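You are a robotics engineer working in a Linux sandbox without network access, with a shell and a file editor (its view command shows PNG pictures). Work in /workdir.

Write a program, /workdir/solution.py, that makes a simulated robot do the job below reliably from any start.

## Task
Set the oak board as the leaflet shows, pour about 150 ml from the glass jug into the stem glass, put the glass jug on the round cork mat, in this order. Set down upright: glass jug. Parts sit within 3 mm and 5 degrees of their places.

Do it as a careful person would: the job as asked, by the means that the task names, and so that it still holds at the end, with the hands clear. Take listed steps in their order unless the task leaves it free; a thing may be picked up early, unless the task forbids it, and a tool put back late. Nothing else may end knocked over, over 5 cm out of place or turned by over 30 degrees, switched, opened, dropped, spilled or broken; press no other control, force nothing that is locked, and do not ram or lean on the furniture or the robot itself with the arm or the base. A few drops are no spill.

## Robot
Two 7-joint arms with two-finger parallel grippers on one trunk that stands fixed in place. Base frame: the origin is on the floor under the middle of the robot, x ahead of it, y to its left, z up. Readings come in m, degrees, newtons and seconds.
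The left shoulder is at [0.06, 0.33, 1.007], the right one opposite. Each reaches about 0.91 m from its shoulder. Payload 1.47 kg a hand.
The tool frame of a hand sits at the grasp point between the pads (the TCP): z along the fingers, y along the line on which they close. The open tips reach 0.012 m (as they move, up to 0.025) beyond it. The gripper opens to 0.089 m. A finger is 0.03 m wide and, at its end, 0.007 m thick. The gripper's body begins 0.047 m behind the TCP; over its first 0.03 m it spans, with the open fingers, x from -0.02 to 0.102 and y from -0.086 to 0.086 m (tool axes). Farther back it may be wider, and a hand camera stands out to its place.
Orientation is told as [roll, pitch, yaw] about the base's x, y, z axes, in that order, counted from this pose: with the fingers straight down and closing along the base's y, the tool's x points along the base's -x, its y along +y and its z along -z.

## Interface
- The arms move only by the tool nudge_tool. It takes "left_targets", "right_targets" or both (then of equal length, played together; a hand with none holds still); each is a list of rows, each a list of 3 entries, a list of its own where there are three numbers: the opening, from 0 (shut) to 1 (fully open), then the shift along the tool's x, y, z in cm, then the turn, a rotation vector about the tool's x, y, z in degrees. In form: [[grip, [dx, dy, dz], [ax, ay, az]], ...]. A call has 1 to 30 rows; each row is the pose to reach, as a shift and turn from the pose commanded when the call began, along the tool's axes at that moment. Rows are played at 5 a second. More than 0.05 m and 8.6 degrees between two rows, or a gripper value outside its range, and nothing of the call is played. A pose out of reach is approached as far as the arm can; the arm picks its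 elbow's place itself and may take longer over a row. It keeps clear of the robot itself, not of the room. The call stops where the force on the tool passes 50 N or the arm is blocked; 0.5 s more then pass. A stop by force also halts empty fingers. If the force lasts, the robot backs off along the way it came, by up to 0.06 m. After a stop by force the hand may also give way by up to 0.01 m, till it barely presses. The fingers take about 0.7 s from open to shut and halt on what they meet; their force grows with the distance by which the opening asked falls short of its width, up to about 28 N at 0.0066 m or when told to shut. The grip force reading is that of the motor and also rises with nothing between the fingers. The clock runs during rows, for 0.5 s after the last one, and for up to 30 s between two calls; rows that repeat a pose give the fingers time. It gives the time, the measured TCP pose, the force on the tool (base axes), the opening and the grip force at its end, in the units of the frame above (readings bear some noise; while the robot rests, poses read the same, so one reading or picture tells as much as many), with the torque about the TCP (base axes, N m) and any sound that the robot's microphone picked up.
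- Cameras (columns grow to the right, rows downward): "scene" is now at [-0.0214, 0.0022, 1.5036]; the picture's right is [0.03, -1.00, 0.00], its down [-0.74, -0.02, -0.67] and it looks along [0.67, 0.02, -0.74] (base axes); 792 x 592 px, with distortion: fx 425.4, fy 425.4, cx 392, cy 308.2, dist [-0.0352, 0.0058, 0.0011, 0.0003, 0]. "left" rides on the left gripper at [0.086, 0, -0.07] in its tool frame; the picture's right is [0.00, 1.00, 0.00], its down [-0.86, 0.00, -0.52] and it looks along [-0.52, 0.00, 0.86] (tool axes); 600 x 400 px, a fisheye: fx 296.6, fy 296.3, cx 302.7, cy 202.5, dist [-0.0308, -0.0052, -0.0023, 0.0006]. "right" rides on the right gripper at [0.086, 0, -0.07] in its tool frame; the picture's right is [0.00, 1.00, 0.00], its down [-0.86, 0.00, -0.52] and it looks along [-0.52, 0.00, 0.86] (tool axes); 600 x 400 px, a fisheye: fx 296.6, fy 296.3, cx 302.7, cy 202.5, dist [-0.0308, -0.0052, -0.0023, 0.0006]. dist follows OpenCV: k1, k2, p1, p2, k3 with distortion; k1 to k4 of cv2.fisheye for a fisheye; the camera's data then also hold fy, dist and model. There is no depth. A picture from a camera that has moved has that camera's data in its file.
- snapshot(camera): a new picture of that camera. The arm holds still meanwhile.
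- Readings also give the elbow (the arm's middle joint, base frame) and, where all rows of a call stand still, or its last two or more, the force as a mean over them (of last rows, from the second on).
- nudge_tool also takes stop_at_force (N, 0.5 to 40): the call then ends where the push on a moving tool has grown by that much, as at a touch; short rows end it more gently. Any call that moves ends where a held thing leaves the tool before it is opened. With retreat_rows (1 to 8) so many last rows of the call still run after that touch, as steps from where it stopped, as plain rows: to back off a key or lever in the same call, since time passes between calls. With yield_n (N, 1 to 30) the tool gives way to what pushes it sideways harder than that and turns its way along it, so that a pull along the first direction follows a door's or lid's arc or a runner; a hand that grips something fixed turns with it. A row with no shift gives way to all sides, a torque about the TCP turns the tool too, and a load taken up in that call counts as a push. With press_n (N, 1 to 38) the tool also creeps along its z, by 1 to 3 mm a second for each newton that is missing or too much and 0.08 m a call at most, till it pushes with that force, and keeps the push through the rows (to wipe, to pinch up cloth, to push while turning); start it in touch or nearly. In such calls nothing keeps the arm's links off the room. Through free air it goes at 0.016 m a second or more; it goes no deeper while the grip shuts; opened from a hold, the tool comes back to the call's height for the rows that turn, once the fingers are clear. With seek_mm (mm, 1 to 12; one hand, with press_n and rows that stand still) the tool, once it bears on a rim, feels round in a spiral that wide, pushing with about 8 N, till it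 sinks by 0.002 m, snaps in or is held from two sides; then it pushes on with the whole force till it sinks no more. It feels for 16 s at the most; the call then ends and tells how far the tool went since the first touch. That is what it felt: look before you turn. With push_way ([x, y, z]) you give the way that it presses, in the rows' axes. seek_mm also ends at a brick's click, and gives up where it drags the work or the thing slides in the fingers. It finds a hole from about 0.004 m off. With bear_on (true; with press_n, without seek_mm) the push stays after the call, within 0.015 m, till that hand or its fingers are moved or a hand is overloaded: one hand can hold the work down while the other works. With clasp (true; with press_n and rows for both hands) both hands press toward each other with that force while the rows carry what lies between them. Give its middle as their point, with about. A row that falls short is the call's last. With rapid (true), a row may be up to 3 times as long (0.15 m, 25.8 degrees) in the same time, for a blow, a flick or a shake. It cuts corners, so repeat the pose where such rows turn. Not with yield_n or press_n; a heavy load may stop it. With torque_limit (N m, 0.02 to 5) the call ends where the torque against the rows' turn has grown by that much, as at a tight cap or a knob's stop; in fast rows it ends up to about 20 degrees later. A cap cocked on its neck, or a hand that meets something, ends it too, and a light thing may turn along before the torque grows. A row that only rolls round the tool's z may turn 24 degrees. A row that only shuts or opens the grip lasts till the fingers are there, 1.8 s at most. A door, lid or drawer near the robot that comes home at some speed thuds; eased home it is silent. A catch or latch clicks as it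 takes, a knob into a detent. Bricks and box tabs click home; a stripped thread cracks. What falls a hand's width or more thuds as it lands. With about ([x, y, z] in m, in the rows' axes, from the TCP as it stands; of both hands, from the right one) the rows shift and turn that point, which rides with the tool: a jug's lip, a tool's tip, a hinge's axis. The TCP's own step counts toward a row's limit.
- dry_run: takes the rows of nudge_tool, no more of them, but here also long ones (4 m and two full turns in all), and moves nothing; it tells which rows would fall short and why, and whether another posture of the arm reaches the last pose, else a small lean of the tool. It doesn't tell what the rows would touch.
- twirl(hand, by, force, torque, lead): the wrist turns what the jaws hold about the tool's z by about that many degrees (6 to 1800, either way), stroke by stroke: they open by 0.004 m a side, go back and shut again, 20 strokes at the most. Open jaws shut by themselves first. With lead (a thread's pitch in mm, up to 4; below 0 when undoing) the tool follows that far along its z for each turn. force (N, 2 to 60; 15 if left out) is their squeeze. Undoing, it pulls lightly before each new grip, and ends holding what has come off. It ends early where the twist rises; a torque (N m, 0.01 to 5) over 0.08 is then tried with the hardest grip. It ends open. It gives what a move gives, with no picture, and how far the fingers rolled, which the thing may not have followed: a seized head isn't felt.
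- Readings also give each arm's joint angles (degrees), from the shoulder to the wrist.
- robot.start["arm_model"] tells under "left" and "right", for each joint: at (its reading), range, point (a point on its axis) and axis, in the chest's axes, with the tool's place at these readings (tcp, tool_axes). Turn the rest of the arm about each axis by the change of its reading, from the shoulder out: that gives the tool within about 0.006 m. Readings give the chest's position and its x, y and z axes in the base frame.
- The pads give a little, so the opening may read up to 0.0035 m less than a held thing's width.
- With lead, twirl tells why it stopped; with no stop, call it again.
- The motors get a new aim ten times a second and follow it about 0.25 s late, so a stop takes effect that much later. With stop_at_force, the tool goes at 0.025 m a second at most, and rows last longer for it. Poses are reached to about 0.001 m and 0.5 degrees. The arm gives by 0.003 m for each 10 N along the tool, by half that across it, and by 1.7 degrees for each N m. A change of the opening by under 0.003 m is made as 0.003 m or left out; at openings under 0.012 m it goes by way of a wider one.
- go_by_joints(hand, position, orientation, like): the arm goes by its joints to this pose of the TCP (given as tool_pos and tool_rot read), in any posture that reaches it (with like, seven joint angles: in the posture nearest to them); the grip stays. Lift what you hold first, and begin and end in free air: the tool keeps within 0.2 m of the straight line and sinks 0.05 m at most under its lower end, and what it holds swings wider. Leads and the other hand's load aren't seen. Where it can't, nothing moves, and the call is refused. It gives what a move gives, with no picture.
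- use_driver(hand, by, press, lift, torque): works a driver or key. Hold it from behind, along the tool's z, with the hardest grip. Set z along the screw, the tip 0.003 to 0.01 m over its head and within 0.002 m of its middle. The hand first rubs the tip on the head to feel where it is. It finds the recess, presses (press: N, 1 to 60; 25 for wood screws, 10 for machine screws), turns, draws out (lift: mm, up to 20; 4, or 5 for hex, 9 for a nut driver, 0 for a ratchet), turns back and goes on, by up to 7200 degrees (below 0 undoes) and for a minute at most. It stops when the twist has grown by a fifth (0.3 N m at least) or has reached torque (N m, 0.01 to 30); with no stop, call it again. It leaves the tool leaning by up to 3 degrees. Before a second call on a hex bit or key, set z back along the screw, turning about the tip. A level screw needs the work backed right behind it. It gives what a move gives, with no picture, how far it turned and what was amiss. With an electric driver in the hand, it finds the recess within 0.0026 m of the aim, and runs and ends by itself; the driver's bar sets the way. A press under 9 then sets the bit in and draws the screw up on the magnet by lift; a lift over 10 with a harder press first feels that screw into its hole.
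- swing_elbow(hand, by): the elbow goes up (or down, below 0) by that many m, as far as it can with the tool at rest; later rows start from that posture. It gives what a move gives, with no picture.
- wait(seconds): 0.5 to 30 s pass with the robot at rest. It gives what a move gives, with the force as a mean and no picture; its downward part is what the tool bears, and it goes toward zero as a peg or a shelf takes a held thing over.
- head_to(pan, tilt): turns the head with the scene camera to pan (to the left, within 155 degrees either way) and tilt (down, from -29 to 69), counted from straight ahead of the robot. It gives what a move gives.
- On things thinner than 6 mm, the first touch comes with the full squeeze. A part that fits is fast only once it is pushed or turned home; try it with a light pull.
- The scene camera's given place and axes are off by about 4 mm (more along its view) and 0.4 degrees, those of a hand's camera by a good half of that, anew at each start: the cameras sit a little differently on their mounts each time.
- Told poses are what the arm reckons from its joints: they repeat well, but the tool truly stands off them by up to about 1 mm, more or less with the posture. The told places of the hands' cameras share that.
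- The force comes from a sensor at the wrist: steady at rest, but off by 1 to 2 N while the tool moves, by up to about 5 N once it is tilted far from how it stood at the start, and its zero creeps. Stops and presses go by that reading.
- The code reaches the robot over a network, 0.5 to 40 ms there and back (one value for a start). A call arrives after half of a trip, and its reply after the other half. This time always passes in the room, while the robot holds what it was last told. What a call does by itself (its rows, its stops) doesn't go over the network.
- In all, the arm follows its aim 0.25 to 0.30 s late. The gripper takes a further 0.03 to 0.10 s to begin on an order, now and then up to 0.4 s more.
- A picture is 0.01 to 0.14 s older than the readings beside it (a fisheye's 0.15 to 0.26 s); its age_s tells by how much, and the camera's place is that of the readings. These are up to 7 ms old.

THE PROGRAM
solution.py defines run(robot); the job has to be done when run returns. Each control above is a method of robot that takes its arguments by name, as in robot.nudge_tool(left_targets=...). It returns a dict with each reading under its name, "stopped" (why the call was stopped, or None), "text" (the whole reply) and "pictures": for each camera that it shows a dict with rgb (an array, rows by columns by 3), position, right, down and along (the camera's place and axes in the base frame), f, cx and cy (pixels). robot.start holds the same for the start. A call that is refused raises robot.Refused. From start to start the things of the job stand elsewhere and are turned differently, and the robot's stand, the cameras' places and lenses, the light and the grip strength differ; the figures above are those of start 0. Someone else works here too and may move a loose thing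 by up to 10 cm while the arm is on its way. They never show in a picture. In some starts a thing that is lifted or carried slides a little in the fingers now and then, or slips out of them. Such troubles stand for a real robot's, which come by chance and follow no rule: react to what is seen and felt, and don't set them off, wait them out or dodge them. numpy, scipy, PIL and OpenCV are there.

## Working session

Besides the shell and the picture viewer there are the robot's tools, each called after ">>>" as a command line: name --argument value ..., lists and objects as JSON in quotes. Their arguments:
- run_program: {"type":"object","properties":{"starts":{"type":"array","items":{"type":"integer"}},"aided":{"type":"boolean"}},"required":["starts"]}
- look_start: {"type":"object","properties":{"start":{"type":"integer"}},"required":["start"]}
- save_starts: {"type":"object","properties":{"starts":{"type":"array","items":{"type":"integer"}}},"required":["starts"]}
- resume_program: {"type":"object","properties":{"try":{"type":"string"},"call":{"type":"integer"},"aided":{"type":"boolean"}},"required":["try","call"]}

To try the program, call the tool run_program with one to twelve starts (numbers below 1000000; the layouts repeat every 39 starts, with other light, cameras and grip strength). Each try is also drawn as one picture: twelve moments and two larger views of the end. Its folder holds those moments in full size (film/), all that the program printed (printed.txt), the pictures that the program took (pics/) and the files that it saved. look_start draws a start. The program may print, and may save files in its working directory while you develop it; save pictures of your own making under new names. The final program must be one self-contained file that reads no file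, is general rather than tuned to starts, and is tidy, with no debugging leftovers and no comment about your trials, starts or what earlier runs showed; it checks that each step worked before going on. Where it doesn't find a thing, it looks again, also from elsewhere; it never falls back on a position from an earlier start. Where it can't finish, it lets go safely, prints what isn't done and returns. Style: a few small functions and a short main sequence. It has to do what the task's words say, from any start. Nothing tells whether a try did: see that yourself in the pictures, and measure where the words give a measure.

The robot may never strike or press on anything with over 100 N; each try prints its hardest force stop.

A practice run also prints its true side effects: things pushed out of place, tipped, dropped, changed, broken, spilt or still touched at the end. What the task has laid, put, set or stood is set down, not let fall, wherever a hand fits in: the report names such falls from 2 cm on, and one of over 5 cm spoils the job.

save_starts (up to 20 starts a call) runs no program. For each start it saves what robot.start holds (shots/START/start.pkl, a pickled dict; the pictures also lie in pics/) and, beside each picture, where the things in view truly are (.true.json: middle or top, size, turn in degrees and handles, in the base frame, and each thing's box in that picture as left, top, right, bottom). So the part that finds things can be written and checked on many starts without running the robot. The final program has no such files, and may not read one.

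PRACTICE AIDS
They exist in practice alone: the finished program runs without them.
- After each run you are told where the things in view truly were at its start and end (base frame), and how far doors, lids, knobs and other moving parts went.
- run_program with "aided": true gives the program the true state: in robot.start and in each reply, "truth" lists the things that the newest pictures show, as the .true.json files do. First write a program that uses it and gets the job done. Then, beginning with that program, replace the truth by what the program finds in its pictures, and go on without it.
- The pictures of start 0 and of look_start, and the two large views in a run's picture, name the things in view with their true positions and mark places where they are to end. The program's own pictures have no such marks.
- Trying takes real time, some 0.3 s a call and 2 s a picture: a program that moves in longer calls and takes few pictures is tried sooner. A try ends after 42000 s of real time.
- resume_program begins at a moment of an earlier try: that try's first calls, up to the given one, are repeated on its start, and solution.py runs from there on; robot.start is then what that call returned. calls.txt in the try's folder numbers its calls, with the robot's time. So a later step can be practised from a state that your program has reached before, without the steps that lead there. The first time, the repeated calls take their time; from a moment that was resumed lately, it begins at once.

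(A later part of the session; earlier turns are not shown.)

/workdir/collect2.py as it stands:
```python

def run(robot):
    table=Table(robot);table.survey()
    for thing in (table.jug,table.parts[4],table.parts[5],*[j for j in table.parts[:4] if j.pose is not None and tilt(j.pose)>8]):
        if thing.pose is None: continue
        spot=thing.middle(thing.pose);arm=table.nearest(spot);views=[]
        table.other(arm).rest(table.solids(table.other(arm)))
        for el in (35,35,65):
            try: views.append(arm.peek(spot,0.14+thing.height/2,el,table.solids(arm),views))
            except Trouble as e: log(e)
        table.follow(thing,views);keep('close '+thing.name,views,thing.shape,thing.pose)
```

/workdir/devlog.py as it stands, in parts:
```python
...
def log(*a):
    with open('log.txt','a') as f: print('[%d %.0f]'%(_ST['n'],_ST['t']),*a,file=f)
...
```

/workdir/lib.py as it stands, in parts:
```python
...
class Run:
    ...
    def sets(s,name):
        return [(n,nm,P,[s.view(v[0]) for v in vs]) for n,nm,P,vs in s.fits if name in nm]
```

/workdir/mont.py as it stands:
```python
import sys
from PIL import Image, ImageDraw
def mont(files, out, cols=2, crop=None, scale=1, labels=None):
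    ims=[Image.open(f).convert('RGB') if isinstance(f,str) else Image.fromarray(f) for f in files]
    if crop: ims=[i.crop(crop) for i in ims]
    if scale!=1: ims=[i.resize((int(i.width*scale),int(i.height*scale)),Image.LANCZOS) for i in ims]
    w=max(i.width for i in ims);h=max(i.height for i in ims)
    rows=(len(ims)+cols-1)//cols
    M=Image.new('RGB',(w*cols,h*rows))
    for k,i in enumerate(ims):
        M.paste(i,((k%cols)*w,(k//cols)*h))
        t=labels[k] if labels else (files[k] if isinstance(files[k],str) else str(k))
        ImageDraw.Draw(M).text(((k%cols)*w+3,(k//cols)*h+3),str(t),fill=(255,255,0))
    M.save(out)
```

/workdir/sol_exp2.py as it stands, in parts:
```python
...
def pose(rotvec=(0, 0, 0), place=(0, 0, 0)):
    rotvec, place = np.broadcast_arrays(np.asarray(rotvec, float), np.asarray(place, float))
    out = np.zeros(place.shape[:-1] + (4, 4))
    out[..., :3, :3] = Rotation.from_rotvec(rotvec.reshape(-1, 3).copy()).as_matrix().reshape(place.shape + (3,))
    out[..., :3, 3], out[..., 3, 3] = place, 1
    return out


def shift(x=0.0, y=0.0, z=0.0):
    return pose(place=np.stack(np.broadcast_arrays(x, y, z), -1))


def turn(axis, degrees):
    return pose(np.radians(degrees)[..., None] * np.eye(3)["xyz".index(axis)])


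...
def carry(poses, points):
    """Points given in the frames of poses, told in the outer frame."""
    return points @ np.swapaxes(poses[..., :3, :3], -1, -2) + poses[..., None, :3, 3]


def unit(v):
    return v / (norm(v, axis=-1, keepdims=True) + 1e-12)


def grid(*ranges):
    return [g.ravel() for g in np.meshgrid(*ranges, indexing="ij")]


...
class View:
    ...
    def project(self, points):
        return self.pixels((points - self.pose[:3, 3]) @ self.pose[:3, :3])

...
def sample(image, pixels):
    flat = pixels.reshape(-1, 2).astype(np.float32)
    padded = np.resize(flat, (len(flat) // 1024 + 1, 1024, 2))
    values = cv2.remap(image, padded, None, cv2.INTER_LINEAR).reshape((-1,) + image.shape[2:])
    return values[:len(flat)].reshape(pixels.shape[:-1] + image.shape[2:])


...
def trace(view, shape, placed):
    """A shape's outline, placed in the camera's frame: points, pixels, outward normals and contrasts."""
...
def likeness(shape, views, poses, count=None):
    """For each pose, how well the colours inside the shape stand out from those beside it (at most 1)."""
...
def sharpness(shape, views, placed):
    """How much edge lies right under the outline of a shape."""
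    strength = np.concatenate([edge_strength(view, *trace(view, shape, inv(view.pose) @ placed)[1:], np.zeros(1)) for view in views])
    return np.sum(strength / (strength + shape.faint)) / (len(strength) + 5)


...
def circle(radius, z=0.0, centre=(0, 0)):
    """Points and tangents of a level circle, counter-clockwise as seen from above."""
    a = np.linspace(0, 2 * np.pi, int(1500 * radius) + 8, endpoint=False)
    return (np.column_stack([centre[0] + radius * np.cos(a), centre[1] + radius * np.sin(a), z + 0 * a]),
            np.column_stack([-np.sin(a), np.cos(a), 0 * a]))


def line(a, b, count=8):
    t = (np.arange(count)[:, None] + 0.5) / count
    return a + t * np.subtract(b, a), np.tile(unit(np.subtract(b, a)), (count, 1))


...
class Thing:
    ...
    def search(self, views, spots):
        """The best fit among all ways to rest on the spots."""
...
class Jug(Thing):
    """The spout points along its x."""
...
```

>>> run_program --starts '[41,47,55,70,50,71,40,100]' --aided true

```text
start 41: the program ran to its end; ended at 117 s after 87 calls; force stops 0; side effects: none; picture: runs/018_start41/film.png
truly, at the start (base frame, m): oak board middle [0.731, 0.051, 0.752], turned -88.0 degrees; stem glass middle [0.646, 0.323, 0.833], turned -158.0 degrees; jar of sesame seeds middle [0.634, -0.211, 0.79], turned -2.0 degrees; jar of hemp seeds middle [0.595, -0.068, 0.76], turned 178.0 degrees; jar of chia seeds middle [0.7, -0.25, 0.79], turned -90.0 degrees; covered dish of goji berries middle [0.54, -0.383, 0.767], turned -72.0 degrees; garnish strawberry middle [0.662, -0.151, 0.761], turned -148.0 degrees; wooden seed scoop middle [0.53, -0.222, 0.762], turned 89.0 degrees; red paper straw middle [0.643, 0.495, 0.759], turned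 -68.0 degrees; green paper straw middle [0.657, 0.458, 0.759], turned -68.0 degrees; glass jug middle [0.771, 0.373, 0.808], turned -68.0 degrees; round cork mat top [0.554, 0.029, 0.748], turned -110.0 degrees
truly, at the end (base frame, m): oak board middle [0.731, 0.051, 0.752], turned -88.0 degrees; stem glass middle [0.646, 0.323, 0.833], turned -158.0 degrees; jar of sesame seeds middle [0.634, -0.262, 0.79], turned 22.0 degrees; jar of hemp seeds middle [0.595, -0.068, 0.76], turned 178.0 degrees; jar of chia seeds middle [0.7, -0.25, 0.79], turned -90.0 degrees; covered dish of goji berries middle [0.54, -0.383, 0.767], turned -72.0 degrees; garnish strawberry middle [0.662, -0.151, 0.761], turned -148.0 degrees; wooden seed scoop middle [0.53, -0.222, 0.762], turned 85.0 degrees; red paper straw middle [0.643, 0.495, 0.759], turned -68.0 degrees; green paper straw middle [0.657, 0.458, 0.759], turned -68.0 degrees; glass jug middle [0.771, 0.373, 0.808], turned -68.0 degrees; round cork mat top [0.554, 0.029, 0.748], turned -110.0 degrees; dark grey board middle [0.62, -0.25, 0.749], turned -90.0 degrees; round cork mat middle [0.554, 0.029, 0.744], turned -110.0 degrees; dark grey board middle [0.68, 0.401, 0.749], turned -158.0 degrees

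start 47: the program ran to its end; ended at 104 s after 76 calls; force stops 0; side effects: none; picture: runs/018_start47/film.png
truly, at the start (base frame, m): oak board middle [0.698, 0.015, 0.752], turned -92.0 degrees; stem glass middle [0.632, 0.297, 0.833], turned -128.0 degrees; jar of sesame seeds middle [0.819, -0.462, 0.76], turned -87.0 degrees; jar of hemp seeds middle [0.683, -0.29, 0.79], turned -166.0 degrees; jar of chia seeds middle [0.669, -0.427, 0.79], turned -151.0 degrees; covered dish of goji berries middle [0.547, -0.462, 0.77], turned 9.0 degrees; garnish strawberry middle [0.577, -0.218, 0.757], turned -5.0 degrees; wooden seed scoop middle [0.53, -0.322, 0.762], turned 89.0 degrees; red paper straw middle [0.544, 0.444, 0.759], turned -38.0 degrees; green paper straw middle [0.575, 0.419, 0.759], turned -38.0 degrees; glass jug middle [0.716, 0.402, 0.808], turned -38.0 degrees; round cork mat top [0.522, -0.103, 0.748], turned -82.0 degrees
truly, at the end (base frame, m): oak board middle [0.698, 0.015, 0.752], turned -92.0 degrees; stem glass middle [0.632, 0.297, 0.833], turned -128.0 degrees; jar of sesame seeds middle [0.819, -0.462, 0.76], turned -87.0 degrees; jar of hemp seeds middle [0.683, -0.29, 0.79], turned -166.0 degrees; jar of chia seeds middle [0.669, -0.427, 0.79], turned -151.0 degrees; covered dish of goji berries middle [0.547, -0.462, 0.77], turned 9.0 degrees; garnish strawberry middle [0.577, -0.218, 0.757], turned -5.0 degrees; wooden seed scoop middle [0.53, -0.322, 0.762], turned 89.0 degrees; red paper straw middle [0.544, 0.444, 0.759], turned -38.0 degrees; green paper straw middle [0.575, 0.419, 0.759], turned -38.0 degrees; glass jug middle [0.716, 0.402, 0.808], turned -38.0 degrees; round cork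 mat top [0.522, -0.103, 0.748], turned -82.0 degrees; dark grey board middle [0.62, -0.35, 0.749], turned -90.0 degrees; dark grey board middle [0.623, 0.381, 0.749], turned -128.0 degrees; round cork mat middle [0.522, -0.103, 0.744], turned -82.0 degrees

start 55: the program ran to its end; ended at 103 s after 75 calls; force stops 0; side effects: none; picture: runs/018_start55/film.png
truly, at the start (base frame, m): oak board middle [0.67, -0.082, 0.752], turned -94.0 degrees; stem glass middle [0.679, 0.304, 0.833], turned -19.0 degrees; jar of sesame seeds middle [0.69, -0.494, 0.79], turned 33.0 degrees; jar of hemp seeds middle [0.533, -0.213, 0.76], turned -7.0 degrees; jar of chia seeds middle [0.604, -0.36, 0.79], turned -38.0 degrees; covered dish of goji berries middle [0.561, -0.454, 0.77], turned 123.0 degrees; garnish strawberry middle [0.519, -0.541, 0.757], turned -7.0 degrees; wooden seed scoop middle [0.501, -0.373, 0.762], turned 85.0 degrees; red paper straw middle [0.569, 0.172, 0.759], turned 71.0 degrees; green paper straw middle [0.582, 0.21, 0.759], turned 71.0 degrees; glass jug middle [0.552, 0.349, 0.808], turned 71.0 degrees; round cork mat top [0.46, -0.037, 0.748], turned -86.0 degrees
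truly, at the end (base frame, m): oak board middle [0.67, -0.082, 0.752], turned -94.0 degrees; stem glass middle [0.679, 0.304, 0.833], turned -19.0 degrees; jar of hemp seeds middle [0.533, -0.213, 0.76], turned -7.0 degrees; jar of chia seeds middle [0.604, -0.36, 0.79], turned -38.0 degrees; covered dish of goji berries middle [0.561, -0.454, 0.77], turned 123.0 degrees; garnish strawberry middle [0.519, -0.541, 0.757], turned -7.0 degrees; wooden seed scoop middle [0.501, -0.373, 0.762], turned 85.0 degrees; red paper straw middle [0.569, 0.172, 0.759], turned 71.0 degrees; green paper straw middle [0.582, 0.21, 0.759], turned 71.0 degrees; glass jug middle [0.552, 0.349, 0.808], turned 71.0 degrees; round cork mat top [0.46, -0.037, 0.748], turned -86.0 degrees; dark grey board middle [0.59, -0.406, 0.749], turned -93.0 degrees; round cork mat middle [0.46, -0.037, 0.744], turned -86.0 degrees; serving leaflet middle [0.879, -0.115, 0.873], turned -91.0 degrees

start 70: the program ran to its end; ended at 112 s after 83 calls; force stops 0; side effects: none; picture: runs/018_start70/film.png
truly, at the start (base frame, m): oak board middle [0.657, 0.111, 0.752], turned -85.0 degrees; stem glass middle [0.526, 0.53, 0.833], turned 82.0 degrees; jar of sesame seeds middle [0.544, -0.434, 0.76], turned -1.0 degrees; jar of hemp seeds middle [0.63, -0.197, 0.79], turned 31.0 degrees; jar of chia seeds middle [0.56, -0.194, 0.79], turned -29.0 degrees; covered dish of goji berries middle [0.474, -0.119, 0.768], turned -155.0 degrees; garnish strawberry middle [0.584, -0.095, 0.751], turned -180.0 degrees; wooden seed scoop middle [0.48, -0.222, 0.762], turned 89.0 degrees; red paper straw middle [0.677, 0.448, 0.759], turned 172.0 degrees; green paper straw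 middle [0.637, 0.453, 0.759], turned 172.0 degrees; glass jug middle [0.507, 0.397, 0.808], turned 172.0 degrees; round cork mat top [0.472, 0.106, 0.748], turned -86.0 degrees
truly, at the end (base frame, m): oak board middle [0.657, 0.111, 0.752], turned -85.0 degrees; stem glass middle [0.526, 0.53, 0.833], turned 82.0 degrees; jar of sesame seeds middle [0.544, -0.434, 0.76], turned -1.0 degrees; jar of hemp seeds middle [0.63, -0.197, 0.79], turned 31.0 degrees; jar of chia seeds middle [0.56, -0.194, 0.79], turned -29.0 degrees; covered dish of goji berries middle [0.474, -0.119, 0.768], turned -155.0 degrees; garnish strawberry middle [0.584, -0.095, 0.751], turned -180.0 degrees; wooden seed scoop middle [0.48, -0.222, 0.762], turned 89.0 degrees; red paper straw middle [0.677, 0.448, 0.759], turned 172.0 degrees; green paper straw middle [0.637, 0.453, 0.759], turned 172.0 degrees; glass jug middle [0.507, 0.397, 0.808], turned 172.0 degrees; round cork mat top [0.472, 0.106, 0.748], turned -86.0 degrees; dark grey board middle [0.57, -0.25, 0.749], turned -90.0 degrees; round cork mat middle [0.472, 0.106, 0.744], turned -86.0 degrees; dark grey board middle [0.577, 0.462, 0.749], turned 82.0 degrees; serving leaflet middle [0.895, -0.003, 0.873], turned -99.0 degrees

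start 50: the program ran to its end; ended at 125 s after 87 calls; force stops 0; side effects: none; picture: runs/018_start50/film.png
truly, at the start (base frame, m): oak board middle [0.735, 0.12, 0.752], turned -89.0 degrees; stem glass middle [0.595, 0.48, 0.833], turned 154.0 degrees; jar of sesame seeds middle [0.815, -0.274, 0.76], turned -87.0 degrees; jar of hemp seeds middle [0.609, -0.396, 0.76], turned -174.0 degrees; jar of chia seeds middle [0.699, -0.2, 0.79], turned -86.0 degrees; covered dish of goji berries middle [0.597, -0.202, 0.77], turned 89.0 degrees; garnish strawberry middle [0.704, -0.118, 0.761], turned -142.0 degrees; wooden seed scoop middle [0.528, -0.182, 0.762], turned 92.0 degrees; red paper straw middle [0.72, 0.598, 0.759], turned -116.0 degrees; green paper straw middle [0.703, 0.562, 0.759], turned -116.0 degrees; glass jug middle [0.716, 0.421, 0.808], turned -116.0 degrees; round cork mat top [0.529, 0.133, 0.748], turned -68.0 degrees
truly, at the end (base frame, m): oak board middle [0.735, 0.12, 0.752], turned -89.0 degrees; stem glass middle [0.595, 0.48, 0.833], turned 154.0 degrees; jar of sesame seeds middle [0.815, -0.274, 0.76], turned -87.0 degrees; jar of hemp seeds middle [0.609, -0.396, 0.76], turned -174.0 degrees; jar of chia seeds middle [0.699, -0.2, 0.79], turned -86.0 degrees; covered dish of goji berries middle [0.597, -0.202, 0.77], turned 89.0 degrees; garnish strawberry middle [0.704, -0.118, 0.761], turned -142.0 degrees; wooden seed scoop middle [0.528, -0.182, 0.762], turned 92.0 degrees; red paper straw middle [0.72, 0.598, 0.759], turned -116.0 degrees; green paper straw middle [0.703, 0.562, 0.759], turned -116.0 degrees; glass jug middle [0.716, 0.421, 0.808], turned -116.0 degrees; round cork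 mat top [0.529, 0.133, 0.748], turned -68.0 degrees; dark grey board middle [0.619, -0.205, 0.749], turned -86.0 degrees; dark grey board middle [0.676, 0.508, 0.749], turned 154.0 degrees

start 71: the program ran to its end; ended at 90 s after 63 calls; force stops 0; side effects: none; picture: runs/018_start71/film.png
truly, at the start (base frame, m): oak board middle [0.631, -0.079, 0.752], turned 91.0 degrees; stem glass middle [0.581, 0.314, 0.833], turned -4.0 degrees; jar of sesame seeds middle [0.619, -0.46, 0.79], turned 19.0 degrees; jar of hemp seeds middle [0.575, -0.306, 0.79], turned -105.0 degrees; jar of chia seeds middle [0.398, -0.484, 0.79], turned 102.0 degrees; covered dish of goji berries middle [0.527, -0.403, 0.77], turned -151.0 degrees; garnish strawberry middle [0.508, -0.521, 0.761], turned 14.0 degrees; wooden seed scoop middle [0.448, -0.374, 0.762], turned 81.0 degrees; red paper straw middle [0.509, 0.158, 0.759], turned 86.0 degrees; green paper straw middle [0.512, 0.198, 0.759], turned 86.0 degrees; glass jug middle [0.447, 0.324, 0.808], turned 86.0 degrees; round cork mat top [0.434, -0.095, 0.748], turned -102.0 degrees
truly, at the end (base frame, m): oak board middle [0.631, -0.079, 0.752], turned 91.0 degrees; stem glass middle [0.581, 0.314, 0.833], turned -4.0 degrees; jar of sesame seeds middle [0.619, -0.46, 0.79], turned 19.0 degrees; jar of hemp seeds middle [0.575, -0.306, 0.79], turned -105.0 degrees; jar of chia seeds middle [0.398, -0.484, 0.79], turned 102.0 degrees; covered dish of goji berries middle [0.527, -0.403, 0.77], turned -151.0 degrees; garnish strawberry middle [0.508, -0.521, 0.761], turned 14.0 degrees; wooden seed scoop middle [0.448, -0.374, 0.762], turned 81.0 degrees; red paper straw middle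 [0.509, 0.158, 0.759], turned 86.0 degrees; green paper straw middle [0.512, 0.198, 0.759], turned 86.0 degrees; glass jug middle [0.447, 0.324, 0.808], turned 86.0 degrees; round cork mat top [0.434, -0.095, 0.748], turned -102.0 degrees; dark grey board middle [0.533, -0.415, 0.749], turned -98.0 degrees; round cork mat middle [0.434, -0.095, 0.744], turned -102.0 degrees; dark grey board middle [0.516, 0.259, 0.749], turned -4.0 degrees

start 40: the program ran to its end; ended at 97 s after 65 calls; force stops 0; side effects: none; picture: runs/018_start40/film.png
truly, at the start (base frame, m): oak board middle [0.782, -0.016, 0.752], turned -98.0 degrees; stem glass middle [0.588, 0.41, 0.833], turned 98.0 degrees; jar of sesame seeds middle [0.643, -0.469, 0.79], turned -151.0 degrees; jar of hemp seeds middle [0.727, -0.281, 0.79], turned 57.0 degrees; jar of chia seeds middle [0.558, -0.456, 0.79], turned -143.0 degrees; covered dish of goji berries middle [0.724, -0.362, 0.77], turned -54.0 degrees; garnish strawberry middle [0.632, -0.365, 0.761], turned 155.0 degrees; wooden seed scoop middle [0.564, -0.336, 0.762], turned 85.0 degrees; red paper straw middle [0.755, 0.373, 0.759], turned -172.0 degrees; green paper straw middle [0.716, 0.367, 0.759], turned -172.0 degrees; glass jug middle [0.606, 0.276, 0.808], turned -172.0 degrees; round cork mat top [0.585, 0.0, 0.748], turned -98.0 degrees
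truly, at the end (base frame, m): oak board middle [0.782, -0.016, 0.752], turned -98.0 degrees; stem glass middle [0.588, 0.41, 0.833], turned 98.0 degrees; jar of sesame seeds middle [0.643, -0.469, 0.79], turned -151.0 degrees; jar of hemp seeds middle [0.727, -0.281, 0.79], turned 57.0 degrees; jar of chia seeds middle [0.558, -0.456, 0.79], turned -143.0 degrees; covered dish of goji berries middle [0.724, -0.362, 0.77], turned -54.0 degrees; garnish strawberry middle [0.632, -0.365, 0.761], turned 155.0 degrees; wooden seed scoop middle [0.564, -0.336, 0.762], turned 85.0 degrees; red paper straw middle [0.755, 0.373, 0.759], turned -172.0 degrees; green paper straw middle [0.716, 0.367, 0.759], turned -172.0 degrees; glass jug middle [0.606, 0.276, 0.808], turned -172.0 degrees; round cork mat top [0.585, 0.0, 0.748], turned -98.0 degrees; dark grey board middle [0.652, -0.37, 0.749], turned -94.0 degrees; round cork mat middle [0.585, 0.0, 0.744], turned -98.0 degrees; dark grey board middle [0.655, 0.359, 0.749], turned 98.0 degrees

start 100: the program ran to its end; ended at 117 s after 86 calls; force stops 0; side effects: none; picture: runs/018_start100/film.png
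truly, at the start (base frame, m): oak board middle [0.644, 0.099, 0.752], turned -89.0 degrees; stem glass middle [0.694, 0.412, 0.833], turned -79.0 degrees; jar of sesame seeds middle [0.398, -0.066, 0.76], turned 177.0 degrees; jar of hemp seeds middle [0.614, -0.188, 0.79], turned -155.0 degrees; jar of chia seeds middle [0.507, -0.307, 0.79], turned -13.0 degrees; covered dish of goji berries middle [0.586, -0.384, 0.767], turned -9.0 degrees; garnish strawberry middle [0.453, -0.319, 0.761], turned -94.0 degrees; wooden seed scoop middle [0.43, -0.222, 0.762], turned 89.0 degrees; red paper straw middle [0.525, 0.439, 0.759], turned 11.0 degrees; green paper straw middle [0.564, 0.447, 0.759], turned 11.0 degrees; glass jug middle [0.668, 0.544, 0.808], turned 11.0 degrees; round cork mat top [0.445, 0.12, 0.748], turned -111.0 degrees
truly, at the end (base frame, m): oak board middle [0.644, 0.099, 0.752], turned -89.0 degrees; stem glass middle [0.694, 0.412, 0.833], turned -79.0 degrees; jar of sesame seeds middle [0.398, -0.066, 0.76], turned 177.0 degrees; jar of hemp seeds middle [0.614, -0.188, 0.79], turned -155.0 degrees; jar of chia seeds middle [0.507, -0.307, 0.79], turned -13.0 degrees; covered dish of goji berries middle [0.586, -0.384, 0.767], turned -9.0 degrees; garnish strawberry middle [0.453, -0.319, 0.761], turned -94.0 degrees; wooden seed scoop middle [0.43, -0.222, 0.762], turned 89.0 degrees; red paper straw middle [0.525, 0.439, 0.759], turned 11.0 degrees; green paper straw middle [0.564, 0.447, 0.759], turned 11.0 degrees; glass jug middle [0.668, 0.544, 0.808], turned 11.0 degrees; round cork mat top [0.445, 0.12, 0.748], turned -111.0 degrees; dark grey board middle [0.52, -0.25, 0.749], turned -90.0 degrees; dark grey board middle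 [0.624, 0.459, 0.749], turned -79.0 degrees
```

```bash
cd /workdir; for s in 41 47 55 70 50 71 40 100; do echo == $s; python3 - <<E
import re
for l in open('runs/018_start$s/log.txt'):
    m=re.search(r'(find|follow) (.*) (True|False) score (\S+) share (\S+) err \[(.*)\] tilt (\S+)/(\S+)',l)
    if not m: print(l[:150].rstrip());continue
    e=[float(x) for x in m[6].split()];n=m[2]
    bad=m[3]=='False' or float(m[4])<.42 or float(m[5])<.33 or abs(float(m[7])-float(m[8]))>4 or (max(map(abs,e))>3 and n not in('jug','leaflet','cork mat','left mat','right mat')) or 'mat' in n and max(map(abs,e))>9
    if bad: print(l.rstrip())
E
done
```

```text
== 41
[6 7] find board True score 0.48 share 0.77 err [  0.2 -10.8  -0.1] tilt 0.0/0 0.3s
[29 35] find cork mat True score 0.70 share 0.29 err [ 4.6  4.5 -0.1] tilt 0.0/0 0.4s
[29 35] find sesame jar NOT FOUND
[29 35] find strawberry True score 0.55 share 0.69 err [-0.3  2.5 -7.2] tilt 130.9/0 0.8s
[29 35] find glass True score 0.41 share 0.47 err [ 1.3 -0.7  0.7] tilt 0.5/0 0.4s
[29 35] find green straw True score 0.57 share 0.32 err [ 1.9 -0.5 -0.4] tilt 90.6/90 1.1s
[55 79] follow strawberry True score 0.56 share 0.42 err [-0.9  3.2 -6.5] tilt 130.1/0 0.0s
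== 47
[30 35] find leaflet True score 0.67 share 0.86 at [853.4  46.2 740.2] tilt 0.0 1.0s
[30 35] find cork mat True score 0.66 share 0.32 err [6.1 2.2 0.2] tilt 0.0/0 0.4s
[30 35] find strawberry True score 0.59 share 0.64 err [ 2.5 -1.2 -4. ] tilt 123.4/27 0.8s
[55 80] follow strawberry True score 0.60 share 0.47 err [ 2.4 -2.2 -3.6] tilt 121.7/27 0.0s
== 55
[6 6] find board True score 0.48 share 0.74 err [-6.4 -1.1 -0.3] tilt 0.0/0 0.3s
[28 32] find left mat True score 0.78 share 0.40 err [ 13.8 673.9  -5. ] tilt 0.0/0 0.4s
[28 32] find leaflet True score 0.74 share 0.77 at [ 785.5 -113.1  740.1] tilt 0.0 0.9s
[28 32] find cork mat NOT FOUND
[28 32] find sesame jar NOT FOUND
[28 32] find strawberry True score 0.55 share 0.70 err [-2.3  5.  -3.4] tilt 142.3/46 0.8s
[54 74] follow strawberry True score 0.48 share 0.48 err [-2.   3.8 -8.1] tilt 146.8/46 0.0s
== 70
[6 6] find board True score 0.48 share 0.74 err [ 8.7 -7.5  0.2] tilt 0.0/0 0.3s
[27 30] find leaflet True score 0.73 share 0.83 at [799.8  11.1 740.5] tilt 0.0 0.9s
[27 30] find goji dish True score 0.76 share 0.58 err [0.2 1.4 0.3] tilt 9.6/15 0.6s
== 50
[6 7] find board True score 0.49 share 0.71 err [-5.7 -2.2 -0.2] tilt 0.0/0 0.3s
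[29 35] find leaflet True score 0.69 share 0.68 at [844.9  98.5 740.1] tilt 0.0 0.9s
[29 35] find cork mat True score 0.75 share 0.32 err [ 4.3 -3.8 -0.1] tilt 0.0/0 0.4s
[29 35] find sesame jar True score 0.62 share 0.35 err [ 3.6  1.4 -1.5] tilt 89.6/90 0.9s
[29 35] find hemp jar True score 0.51 share 0.31 err [ 0.8 -0.4 -2.9] tilt 92.5/90 0.8s
[29 35] find strawberry True score 0.55 share 0.70 err [ 3.3  3.4 -8.7] tilt 120.5/0 0.7s
[29 35] find scoop True score 0.85 share 0.62 err [ 0.3  1.4 -3.4] tilt 94.4/95 1.1s
[55 82] follow strawberry True score 0.66 share 0.50 err [ 2.9  1.5 -7.2] tilt 127.6/0 0.0s
[87 125] find hemp jar True score 0.52 share 0.32 err [-0.3 -1.2 -0.8] tilt 89.7/90 0.4s
[87 125] follow hemp jar True score 0.52 share 0.32 err [-0.3 -1.2 -0.8] tilt 89.7/90 0.5s
== 71
[6 7] find board True score 0.50 share 0.67 err [ 7.4 -0.7  0.1] tilt 0.0/0 0.3s
[28 34] find leaflet True score 0.71 share 0.71 at [746.  -84.7 740. ] tilt 0.0 1.0s
[28 34] find cork mat True score 0.71 share 0.29 err [ 7. -1. -4.] tilt 0.0/0 0.4s
[28 34] find sesame jar NOT FOUND
[28 34] find strawberry True score 0.61 share 0.60 err [ 1.1  1.4 -1.8] tilt 31.4/0 0.7s
== 40
[6 8] find board True score 0.49 share 0.74 err [-10.8   0.4  -0.1] tilt 0.0/0 0.2s
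[30 40] find cork mat True score 0.69 share 0.32 err [5.3 0.9 0. ] tilt 0.0/0 0.4s
[30 40] find jug True score 0.38 share 0.65 err [-2.3 20.6 -1.1] tilt 0.4/0 0.4s
[30 40] find sesame jar NOT FOUND
[30 40] find strawberry True score 0.66 share 0.76 err [ 0.4  1.1 -1.3] tilt 12.4/0 0.8s
[43 70] follow jug True score 0.40 share 0.67 err [-1.8 19.4 -2.7] tilt 0.4/0 0.0s
== 100
[6 8] find board True score 0.48 share 0.75 err [-3.4 -1.9 -0.2] tilt 0.0/0 0.3s
[41 62] follow jug True score 0.38 share 0.62 err [  3.4 -19.1  -1.5] tilt 0.4/0 0.0s
```

```bash
cd /workdir && cat > t2.py <<'E'
from lib import *
ims=[];lab=[]
for s in (41,47,55,70,50,71,40,100):
    n,nm,P,V=Run(f'018_start{s}').sets('close jug')[0]
    for v in V:
        c=v.project((P@shift(z=.06))[None,:3,3])[0].astype(int)
        im=np.pad(np.uint8(v.rgb),((130,130),(130,130),(0,0)))[c[1]:c[1]+260,c[0]:c[0]+260];ims.append(np.ascontiguousarray(im));lab.append(str(s))
mont(ims,'v/a.png',6,labels=lab)
E
python3 t2.py
```

```text
(no output)
```

View /workdir/v/a.png

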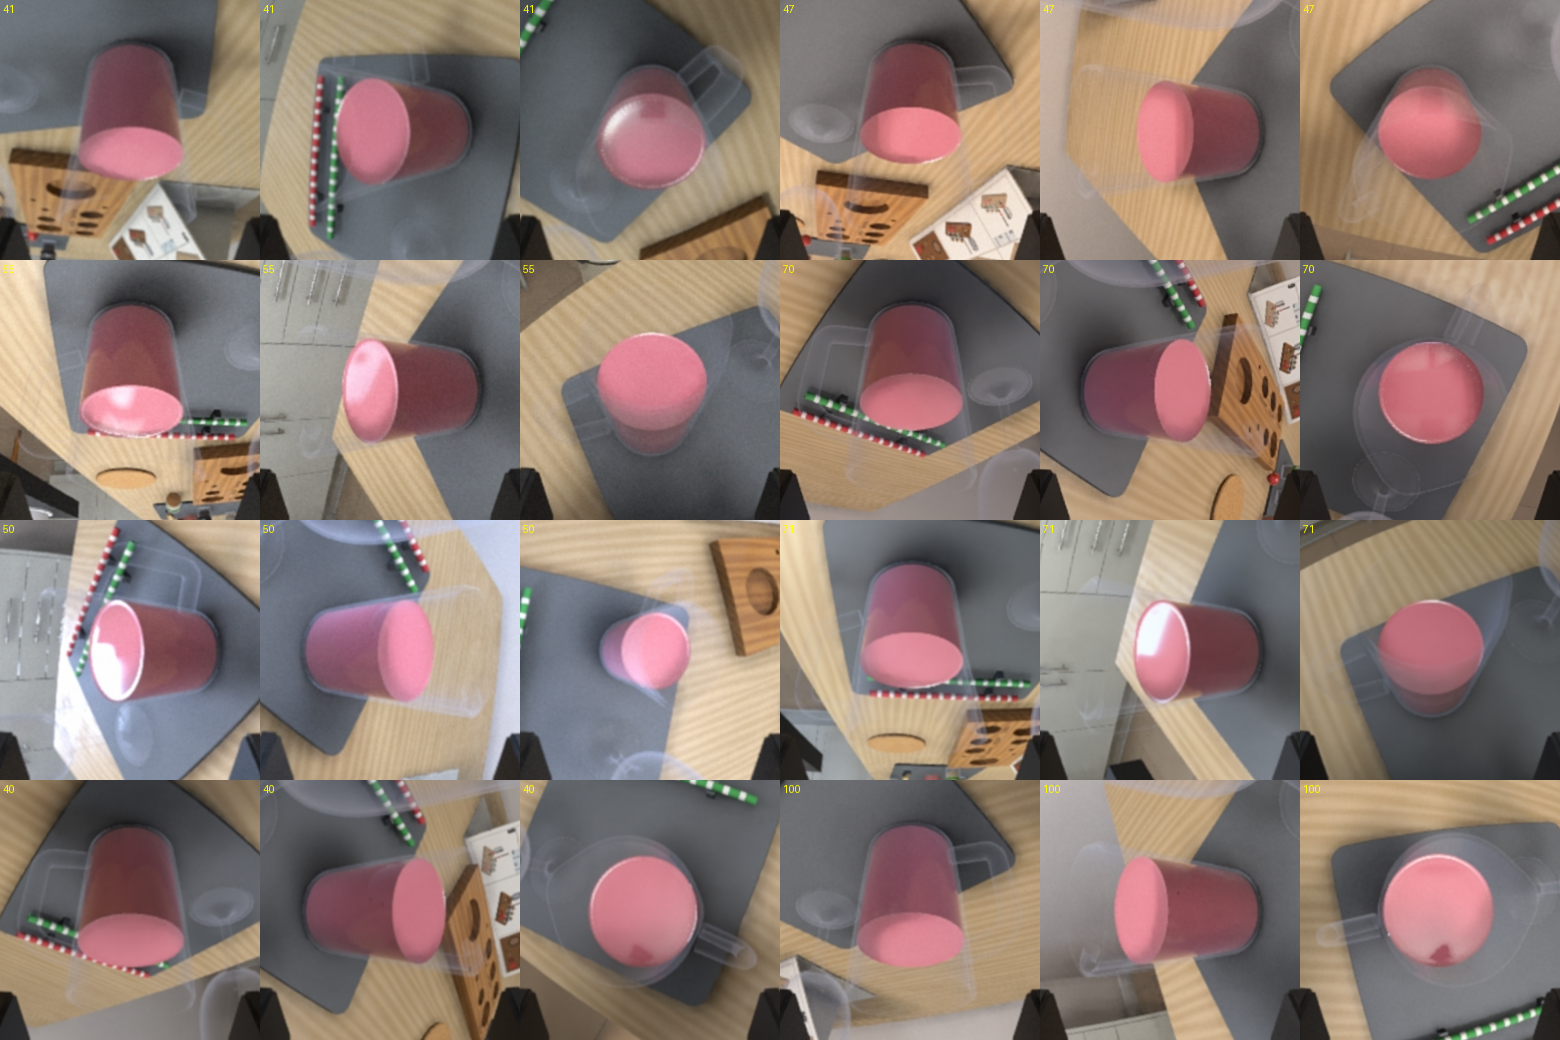

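```bash
cd /workdir && cat > t2.py <<'E'
from lib import *
import matplotlib;matplotlib.use('Agg');import matplotlib.pyplot as plt
fig,ax=plt.subplots(4,2,figsize=(14,9))
J=Jug('jug');A=np.arange(0,360,2)
for a,s in zip(ax.flat,(41,47,55,70,50,71,40,100)):
    n,nm,P,V=Run(f'018_start{s}').sets('close jug')[0]
    t=[x for x in V[0].truth if 'jug' in x['name']][0]
    P=shift(*P[:2,3],.748)@turn('z',t['yaw']-90)
    spun=P@turn('z',A-180)
    l=sum(likeness(J.rod,V,spun@p) for p in J.handle)/4
    sh=np.array([sum(sharpness(J.rod,V,S@p) for p in J.handle)/4 for S in spun])
    a.plot(A-180,l);a.plot(A-180,sh);a.set_title(s);a.grid()
plt.tight_layout();plt.savefig('v/a.png',dpi=80)
E
python3 t2.py
```

```text
Traceback (most recent call last):
  File "/workdir/t2.py", line 2, in <module>
    import matplotlib;matplotlib.use('Agg');import matplotlib.pyplot as plt
    ^^^^^^^^^^^^^^^^^
ModuleNotFoundError: No module named 'matplotlib'
```

```bash
cd /workdir && cat >> lib.py <<'E'
def plot(x,ys,lo=None,hi=None,size=(380,180)):
    im=np.full((size[1],size[0],3),255,np.uint8);ys=np.array(ys);lo=ys.min() if lo is None else lo;hi=ys.max() if hi is None else hi
    X=lambda v:(np.asarray(v)-np.min(x))/np.ptp(x)*(size[0]-1);Y=lambda v:(hi-np.asarray(v))/(hi-lo)*(size[1]-1)
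    cv2.line(im,(int(X(0)),0),(int(X(0)),size[1]),(200,200,200));cv2.line(im,(0,int(Y(0))),(size[0],int(Y(0))),(200,200,200));cv2.rectangle(im,(0,0),(size[0]-1,size[1]-1),(0,0,0))
    for y,c in zip(ys,[(0,0,255),(255,0,0),(0,160,0),(200,0,200),(0,0,0)]): cv2.polylines(im,[np.int32(np.c_[X(x),Y(y)])],False,c,1,cv2.LINE_AA)
    cv2.putText(im,'%.2f..%.2f'%(lo,hi),(size[0]-100,12),0,.4,(0,0,0));return im
S8=(41,47,55,70,50,71,40,100)
def tr(v,key): return [x for x in v.truth if key in x['name']][0]
E
cat > t2.py <<'E'
from lib import *
J=Jug('jug');A=np.arange(0,360,2);ims=[]
for s in S8:
    n,nm,P,V=Run(f'018_start{s}').sets('close jug')[0]
    P=shift(*P[:2,3],.748)@turn('z',tr(V[0],'jug')['yaw']-90)
    spun=P@turn('z',A-180)
    l=sum(likeness(J.rod,V,spun@p) for p in J.handle)/4
    sh=np.array([sum(sharpness(J.rod,V,S@p) for p in J.handle)/4 for S in spun])
    ims.append(plot(A-180,[l,sh]))
mont(ims,'v/a.png',3,labels=list(map(str,S8)))
E
python3 t2.py
```

```text
(no output)
```

View /workdir/v/a.png

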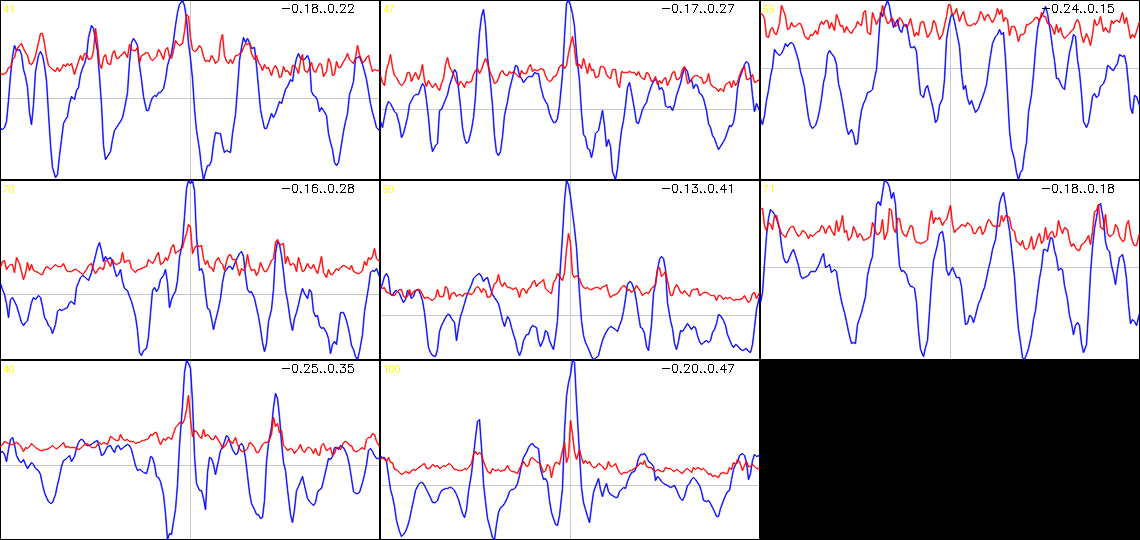

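```bash
cd /workdir && cat > t2.py <<'E'
from lib import *
ims=[];lab=[];J=Jug('jug')
for s in (55,71,100,70):
    n,nm,P,V=Run(f'018_start{s}').sets('close jug')[0]
    P=shift(*P[:2,3],.748)@turn('z',tr(V[0],'jug')['yaw']-90)
    for v in V[::2]:
        c=v.project((P@shift(-.03,0,.08))[None,:3,3])[0].astype(int)
        f=v.soft@np.array([-10,0,14.]);f=f-cv2.medianBlur(np.uint8(np.clip((f-f.mean())*25+128,0,255)),41)/25.;f-=np.median(f)
        for k in (0,1):
            im=np.uint8(np.clip(128+f*110,0,255))[...,None].repeat(3,2) if k else np.uint8(v.rgb)
            im=cv2.resize(im,None,fx=2,fy=2,interpolation=cv2.INTER_CUBIC)
            if not k:
              for p in J.handle:
                for q in trace(v,J.rod,inv(v.pose)@P@p)[1][::3]: cv2.circle(im,tuple(np.int32((q+.5)*2)),0,(255,255,0))
            im=np.pad(im,((200,200),(200,200),(0,0)))[2*c[1]:2*c[1]+400,2*c[0]:2*c[0]+400];ims.append(np.ascontiguousarray(im));lab.append(str(s))
mont(ims,'v/a.png',4,labels=lab)
E
python3 t2.py
```

```text
(no output)
```

View /workdir/v/a.png

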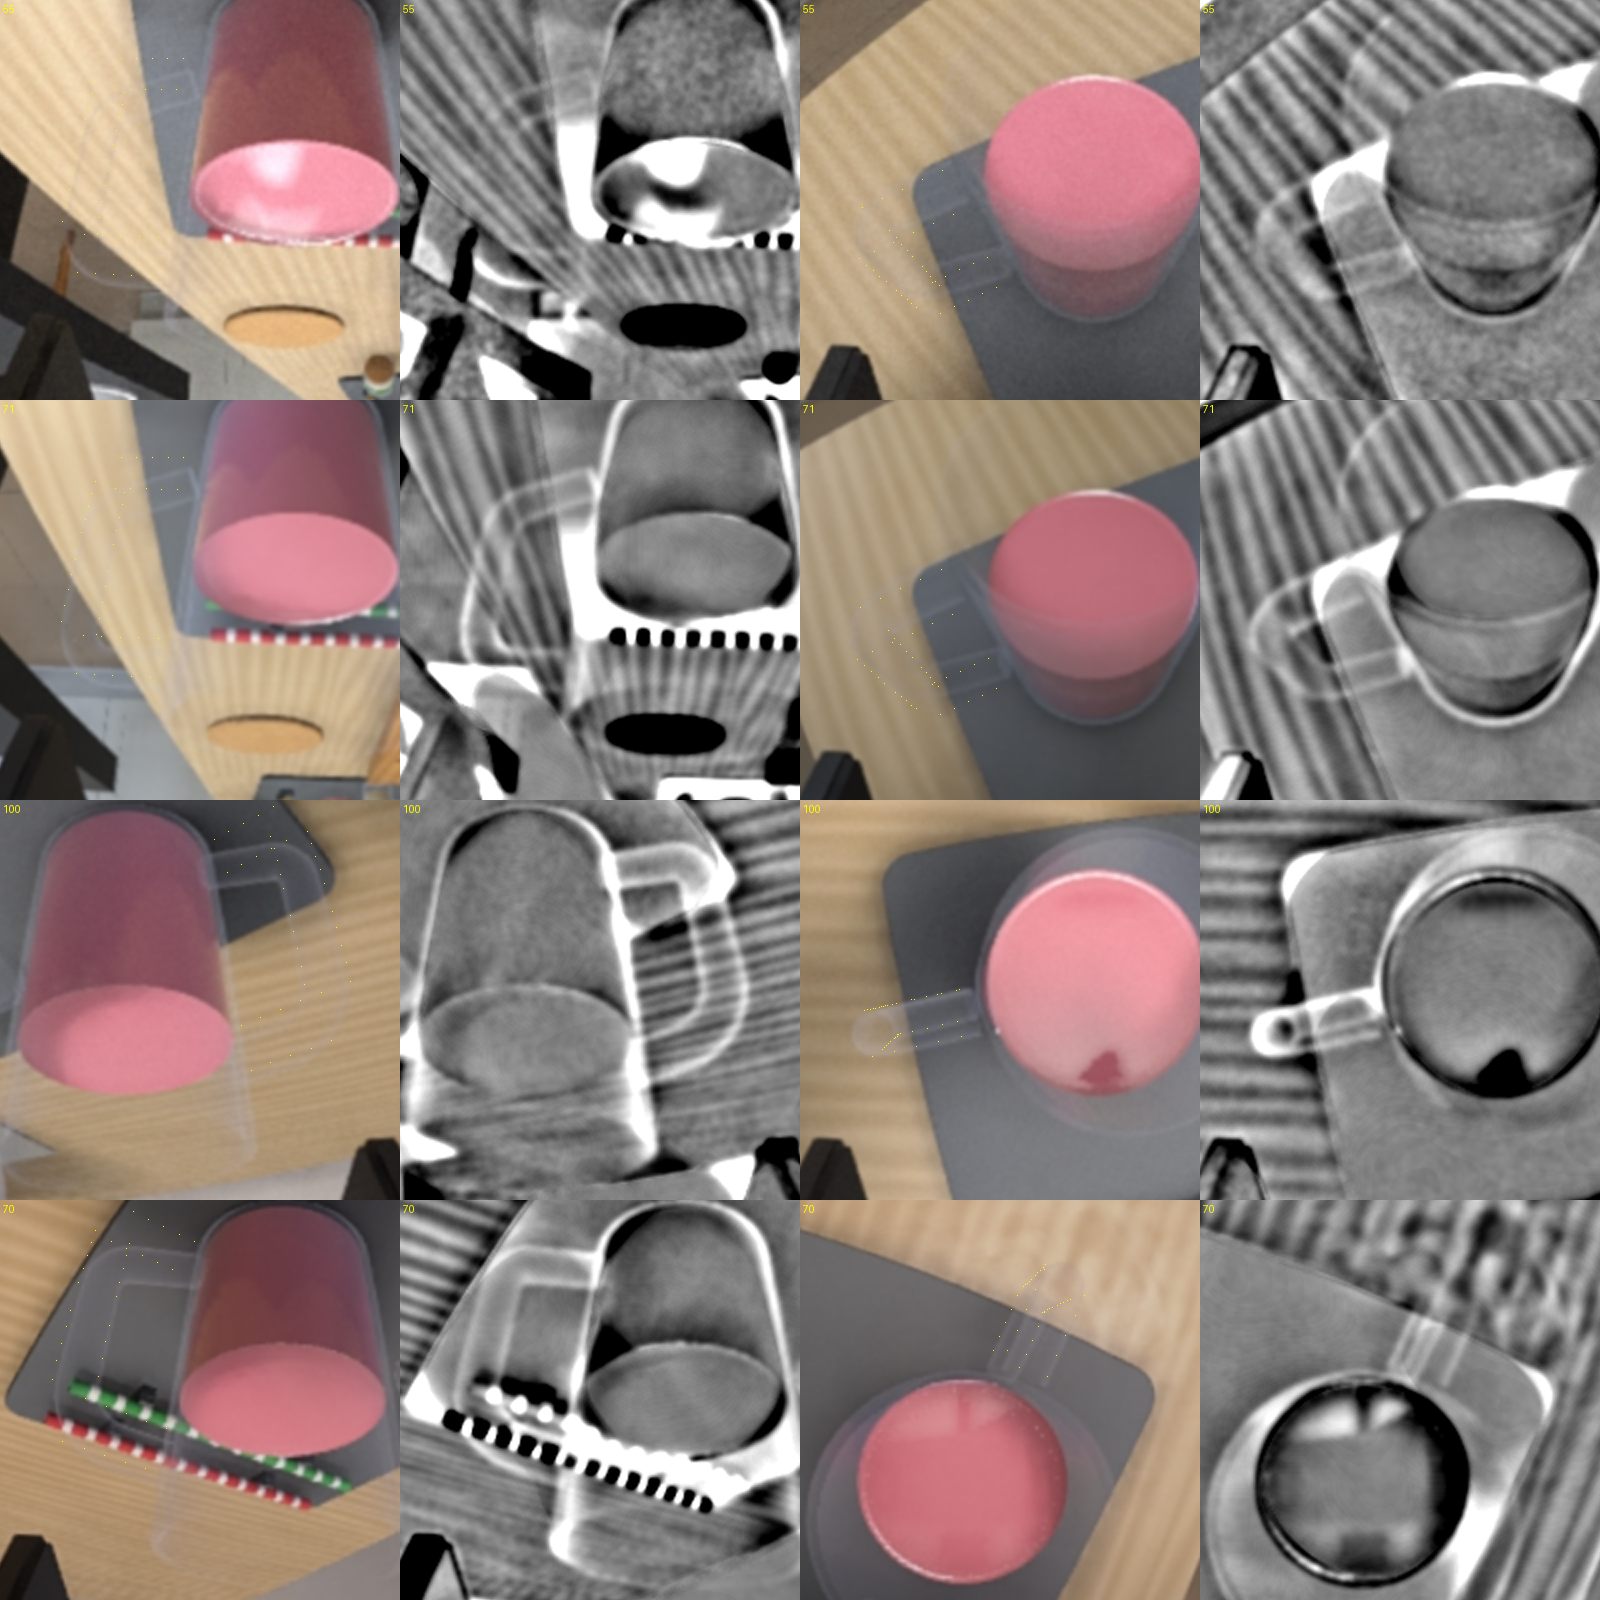

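```bash
cd /workdir && cat > t2.py <<'E'
from lib import *
ims=[];lab=[];acc=0;cnt=0
X,Z=np.meshgrid(np.arange(-90,60,.25)/1000,np.arange(135,-5,-.25)/1000)
for s in S8:
    n,nm,P,V=Run(f'018_start{s}').sets('close jug')[0]
    P=shift(*P[:2,3],.748)@turn('z',tr(V[0],'jug')['yaw']-90)
    for v in V:
        eye=carry(inv(P),v.pose[None,:3,3])[0];d=unit(eye-(-.055,0,.06))
        if abs(d[1])<.6: continue
        px=v.project(carry(P,np.stack([X,0*X,Z],-1)))
        f=v.soft@np.array([12,-36,24.]);f=f-cv2.GaussianBlur(f,(0,0),3);f=np.clip(sample(np.float32(f),px),-.2,.2)
        acc=acc+f;cnt+=1
im=np.uint8(np.clip(128+acc/cnt*800,0,255))[...,None].repeat(3,2);im=cv2.resize(im,None,fx=1.6,fy=1.6)
for x in range(-90,60,10):
    cv2.line(im,(int((x+90)*6.4),0),(int((x+90)*6.4),8),(255,255,0));cv2.putText(im,str(x),(int((x+90)*6.4),20),0,.4,(255,255,0))
    for z in range(0,135,10): cv2.circle(im,(int((x+90)*6.4),int((135-z)*6.4)),1,(255,255,0));cv2.putText(im,str(z),(0,int((135-z)*6.4)),0,.4,(255,255,0))
cv2.imwrite('v/a.png',im[:,:,::-1]);print(cnt)
E
python3 t2.py
```

```text
9
```

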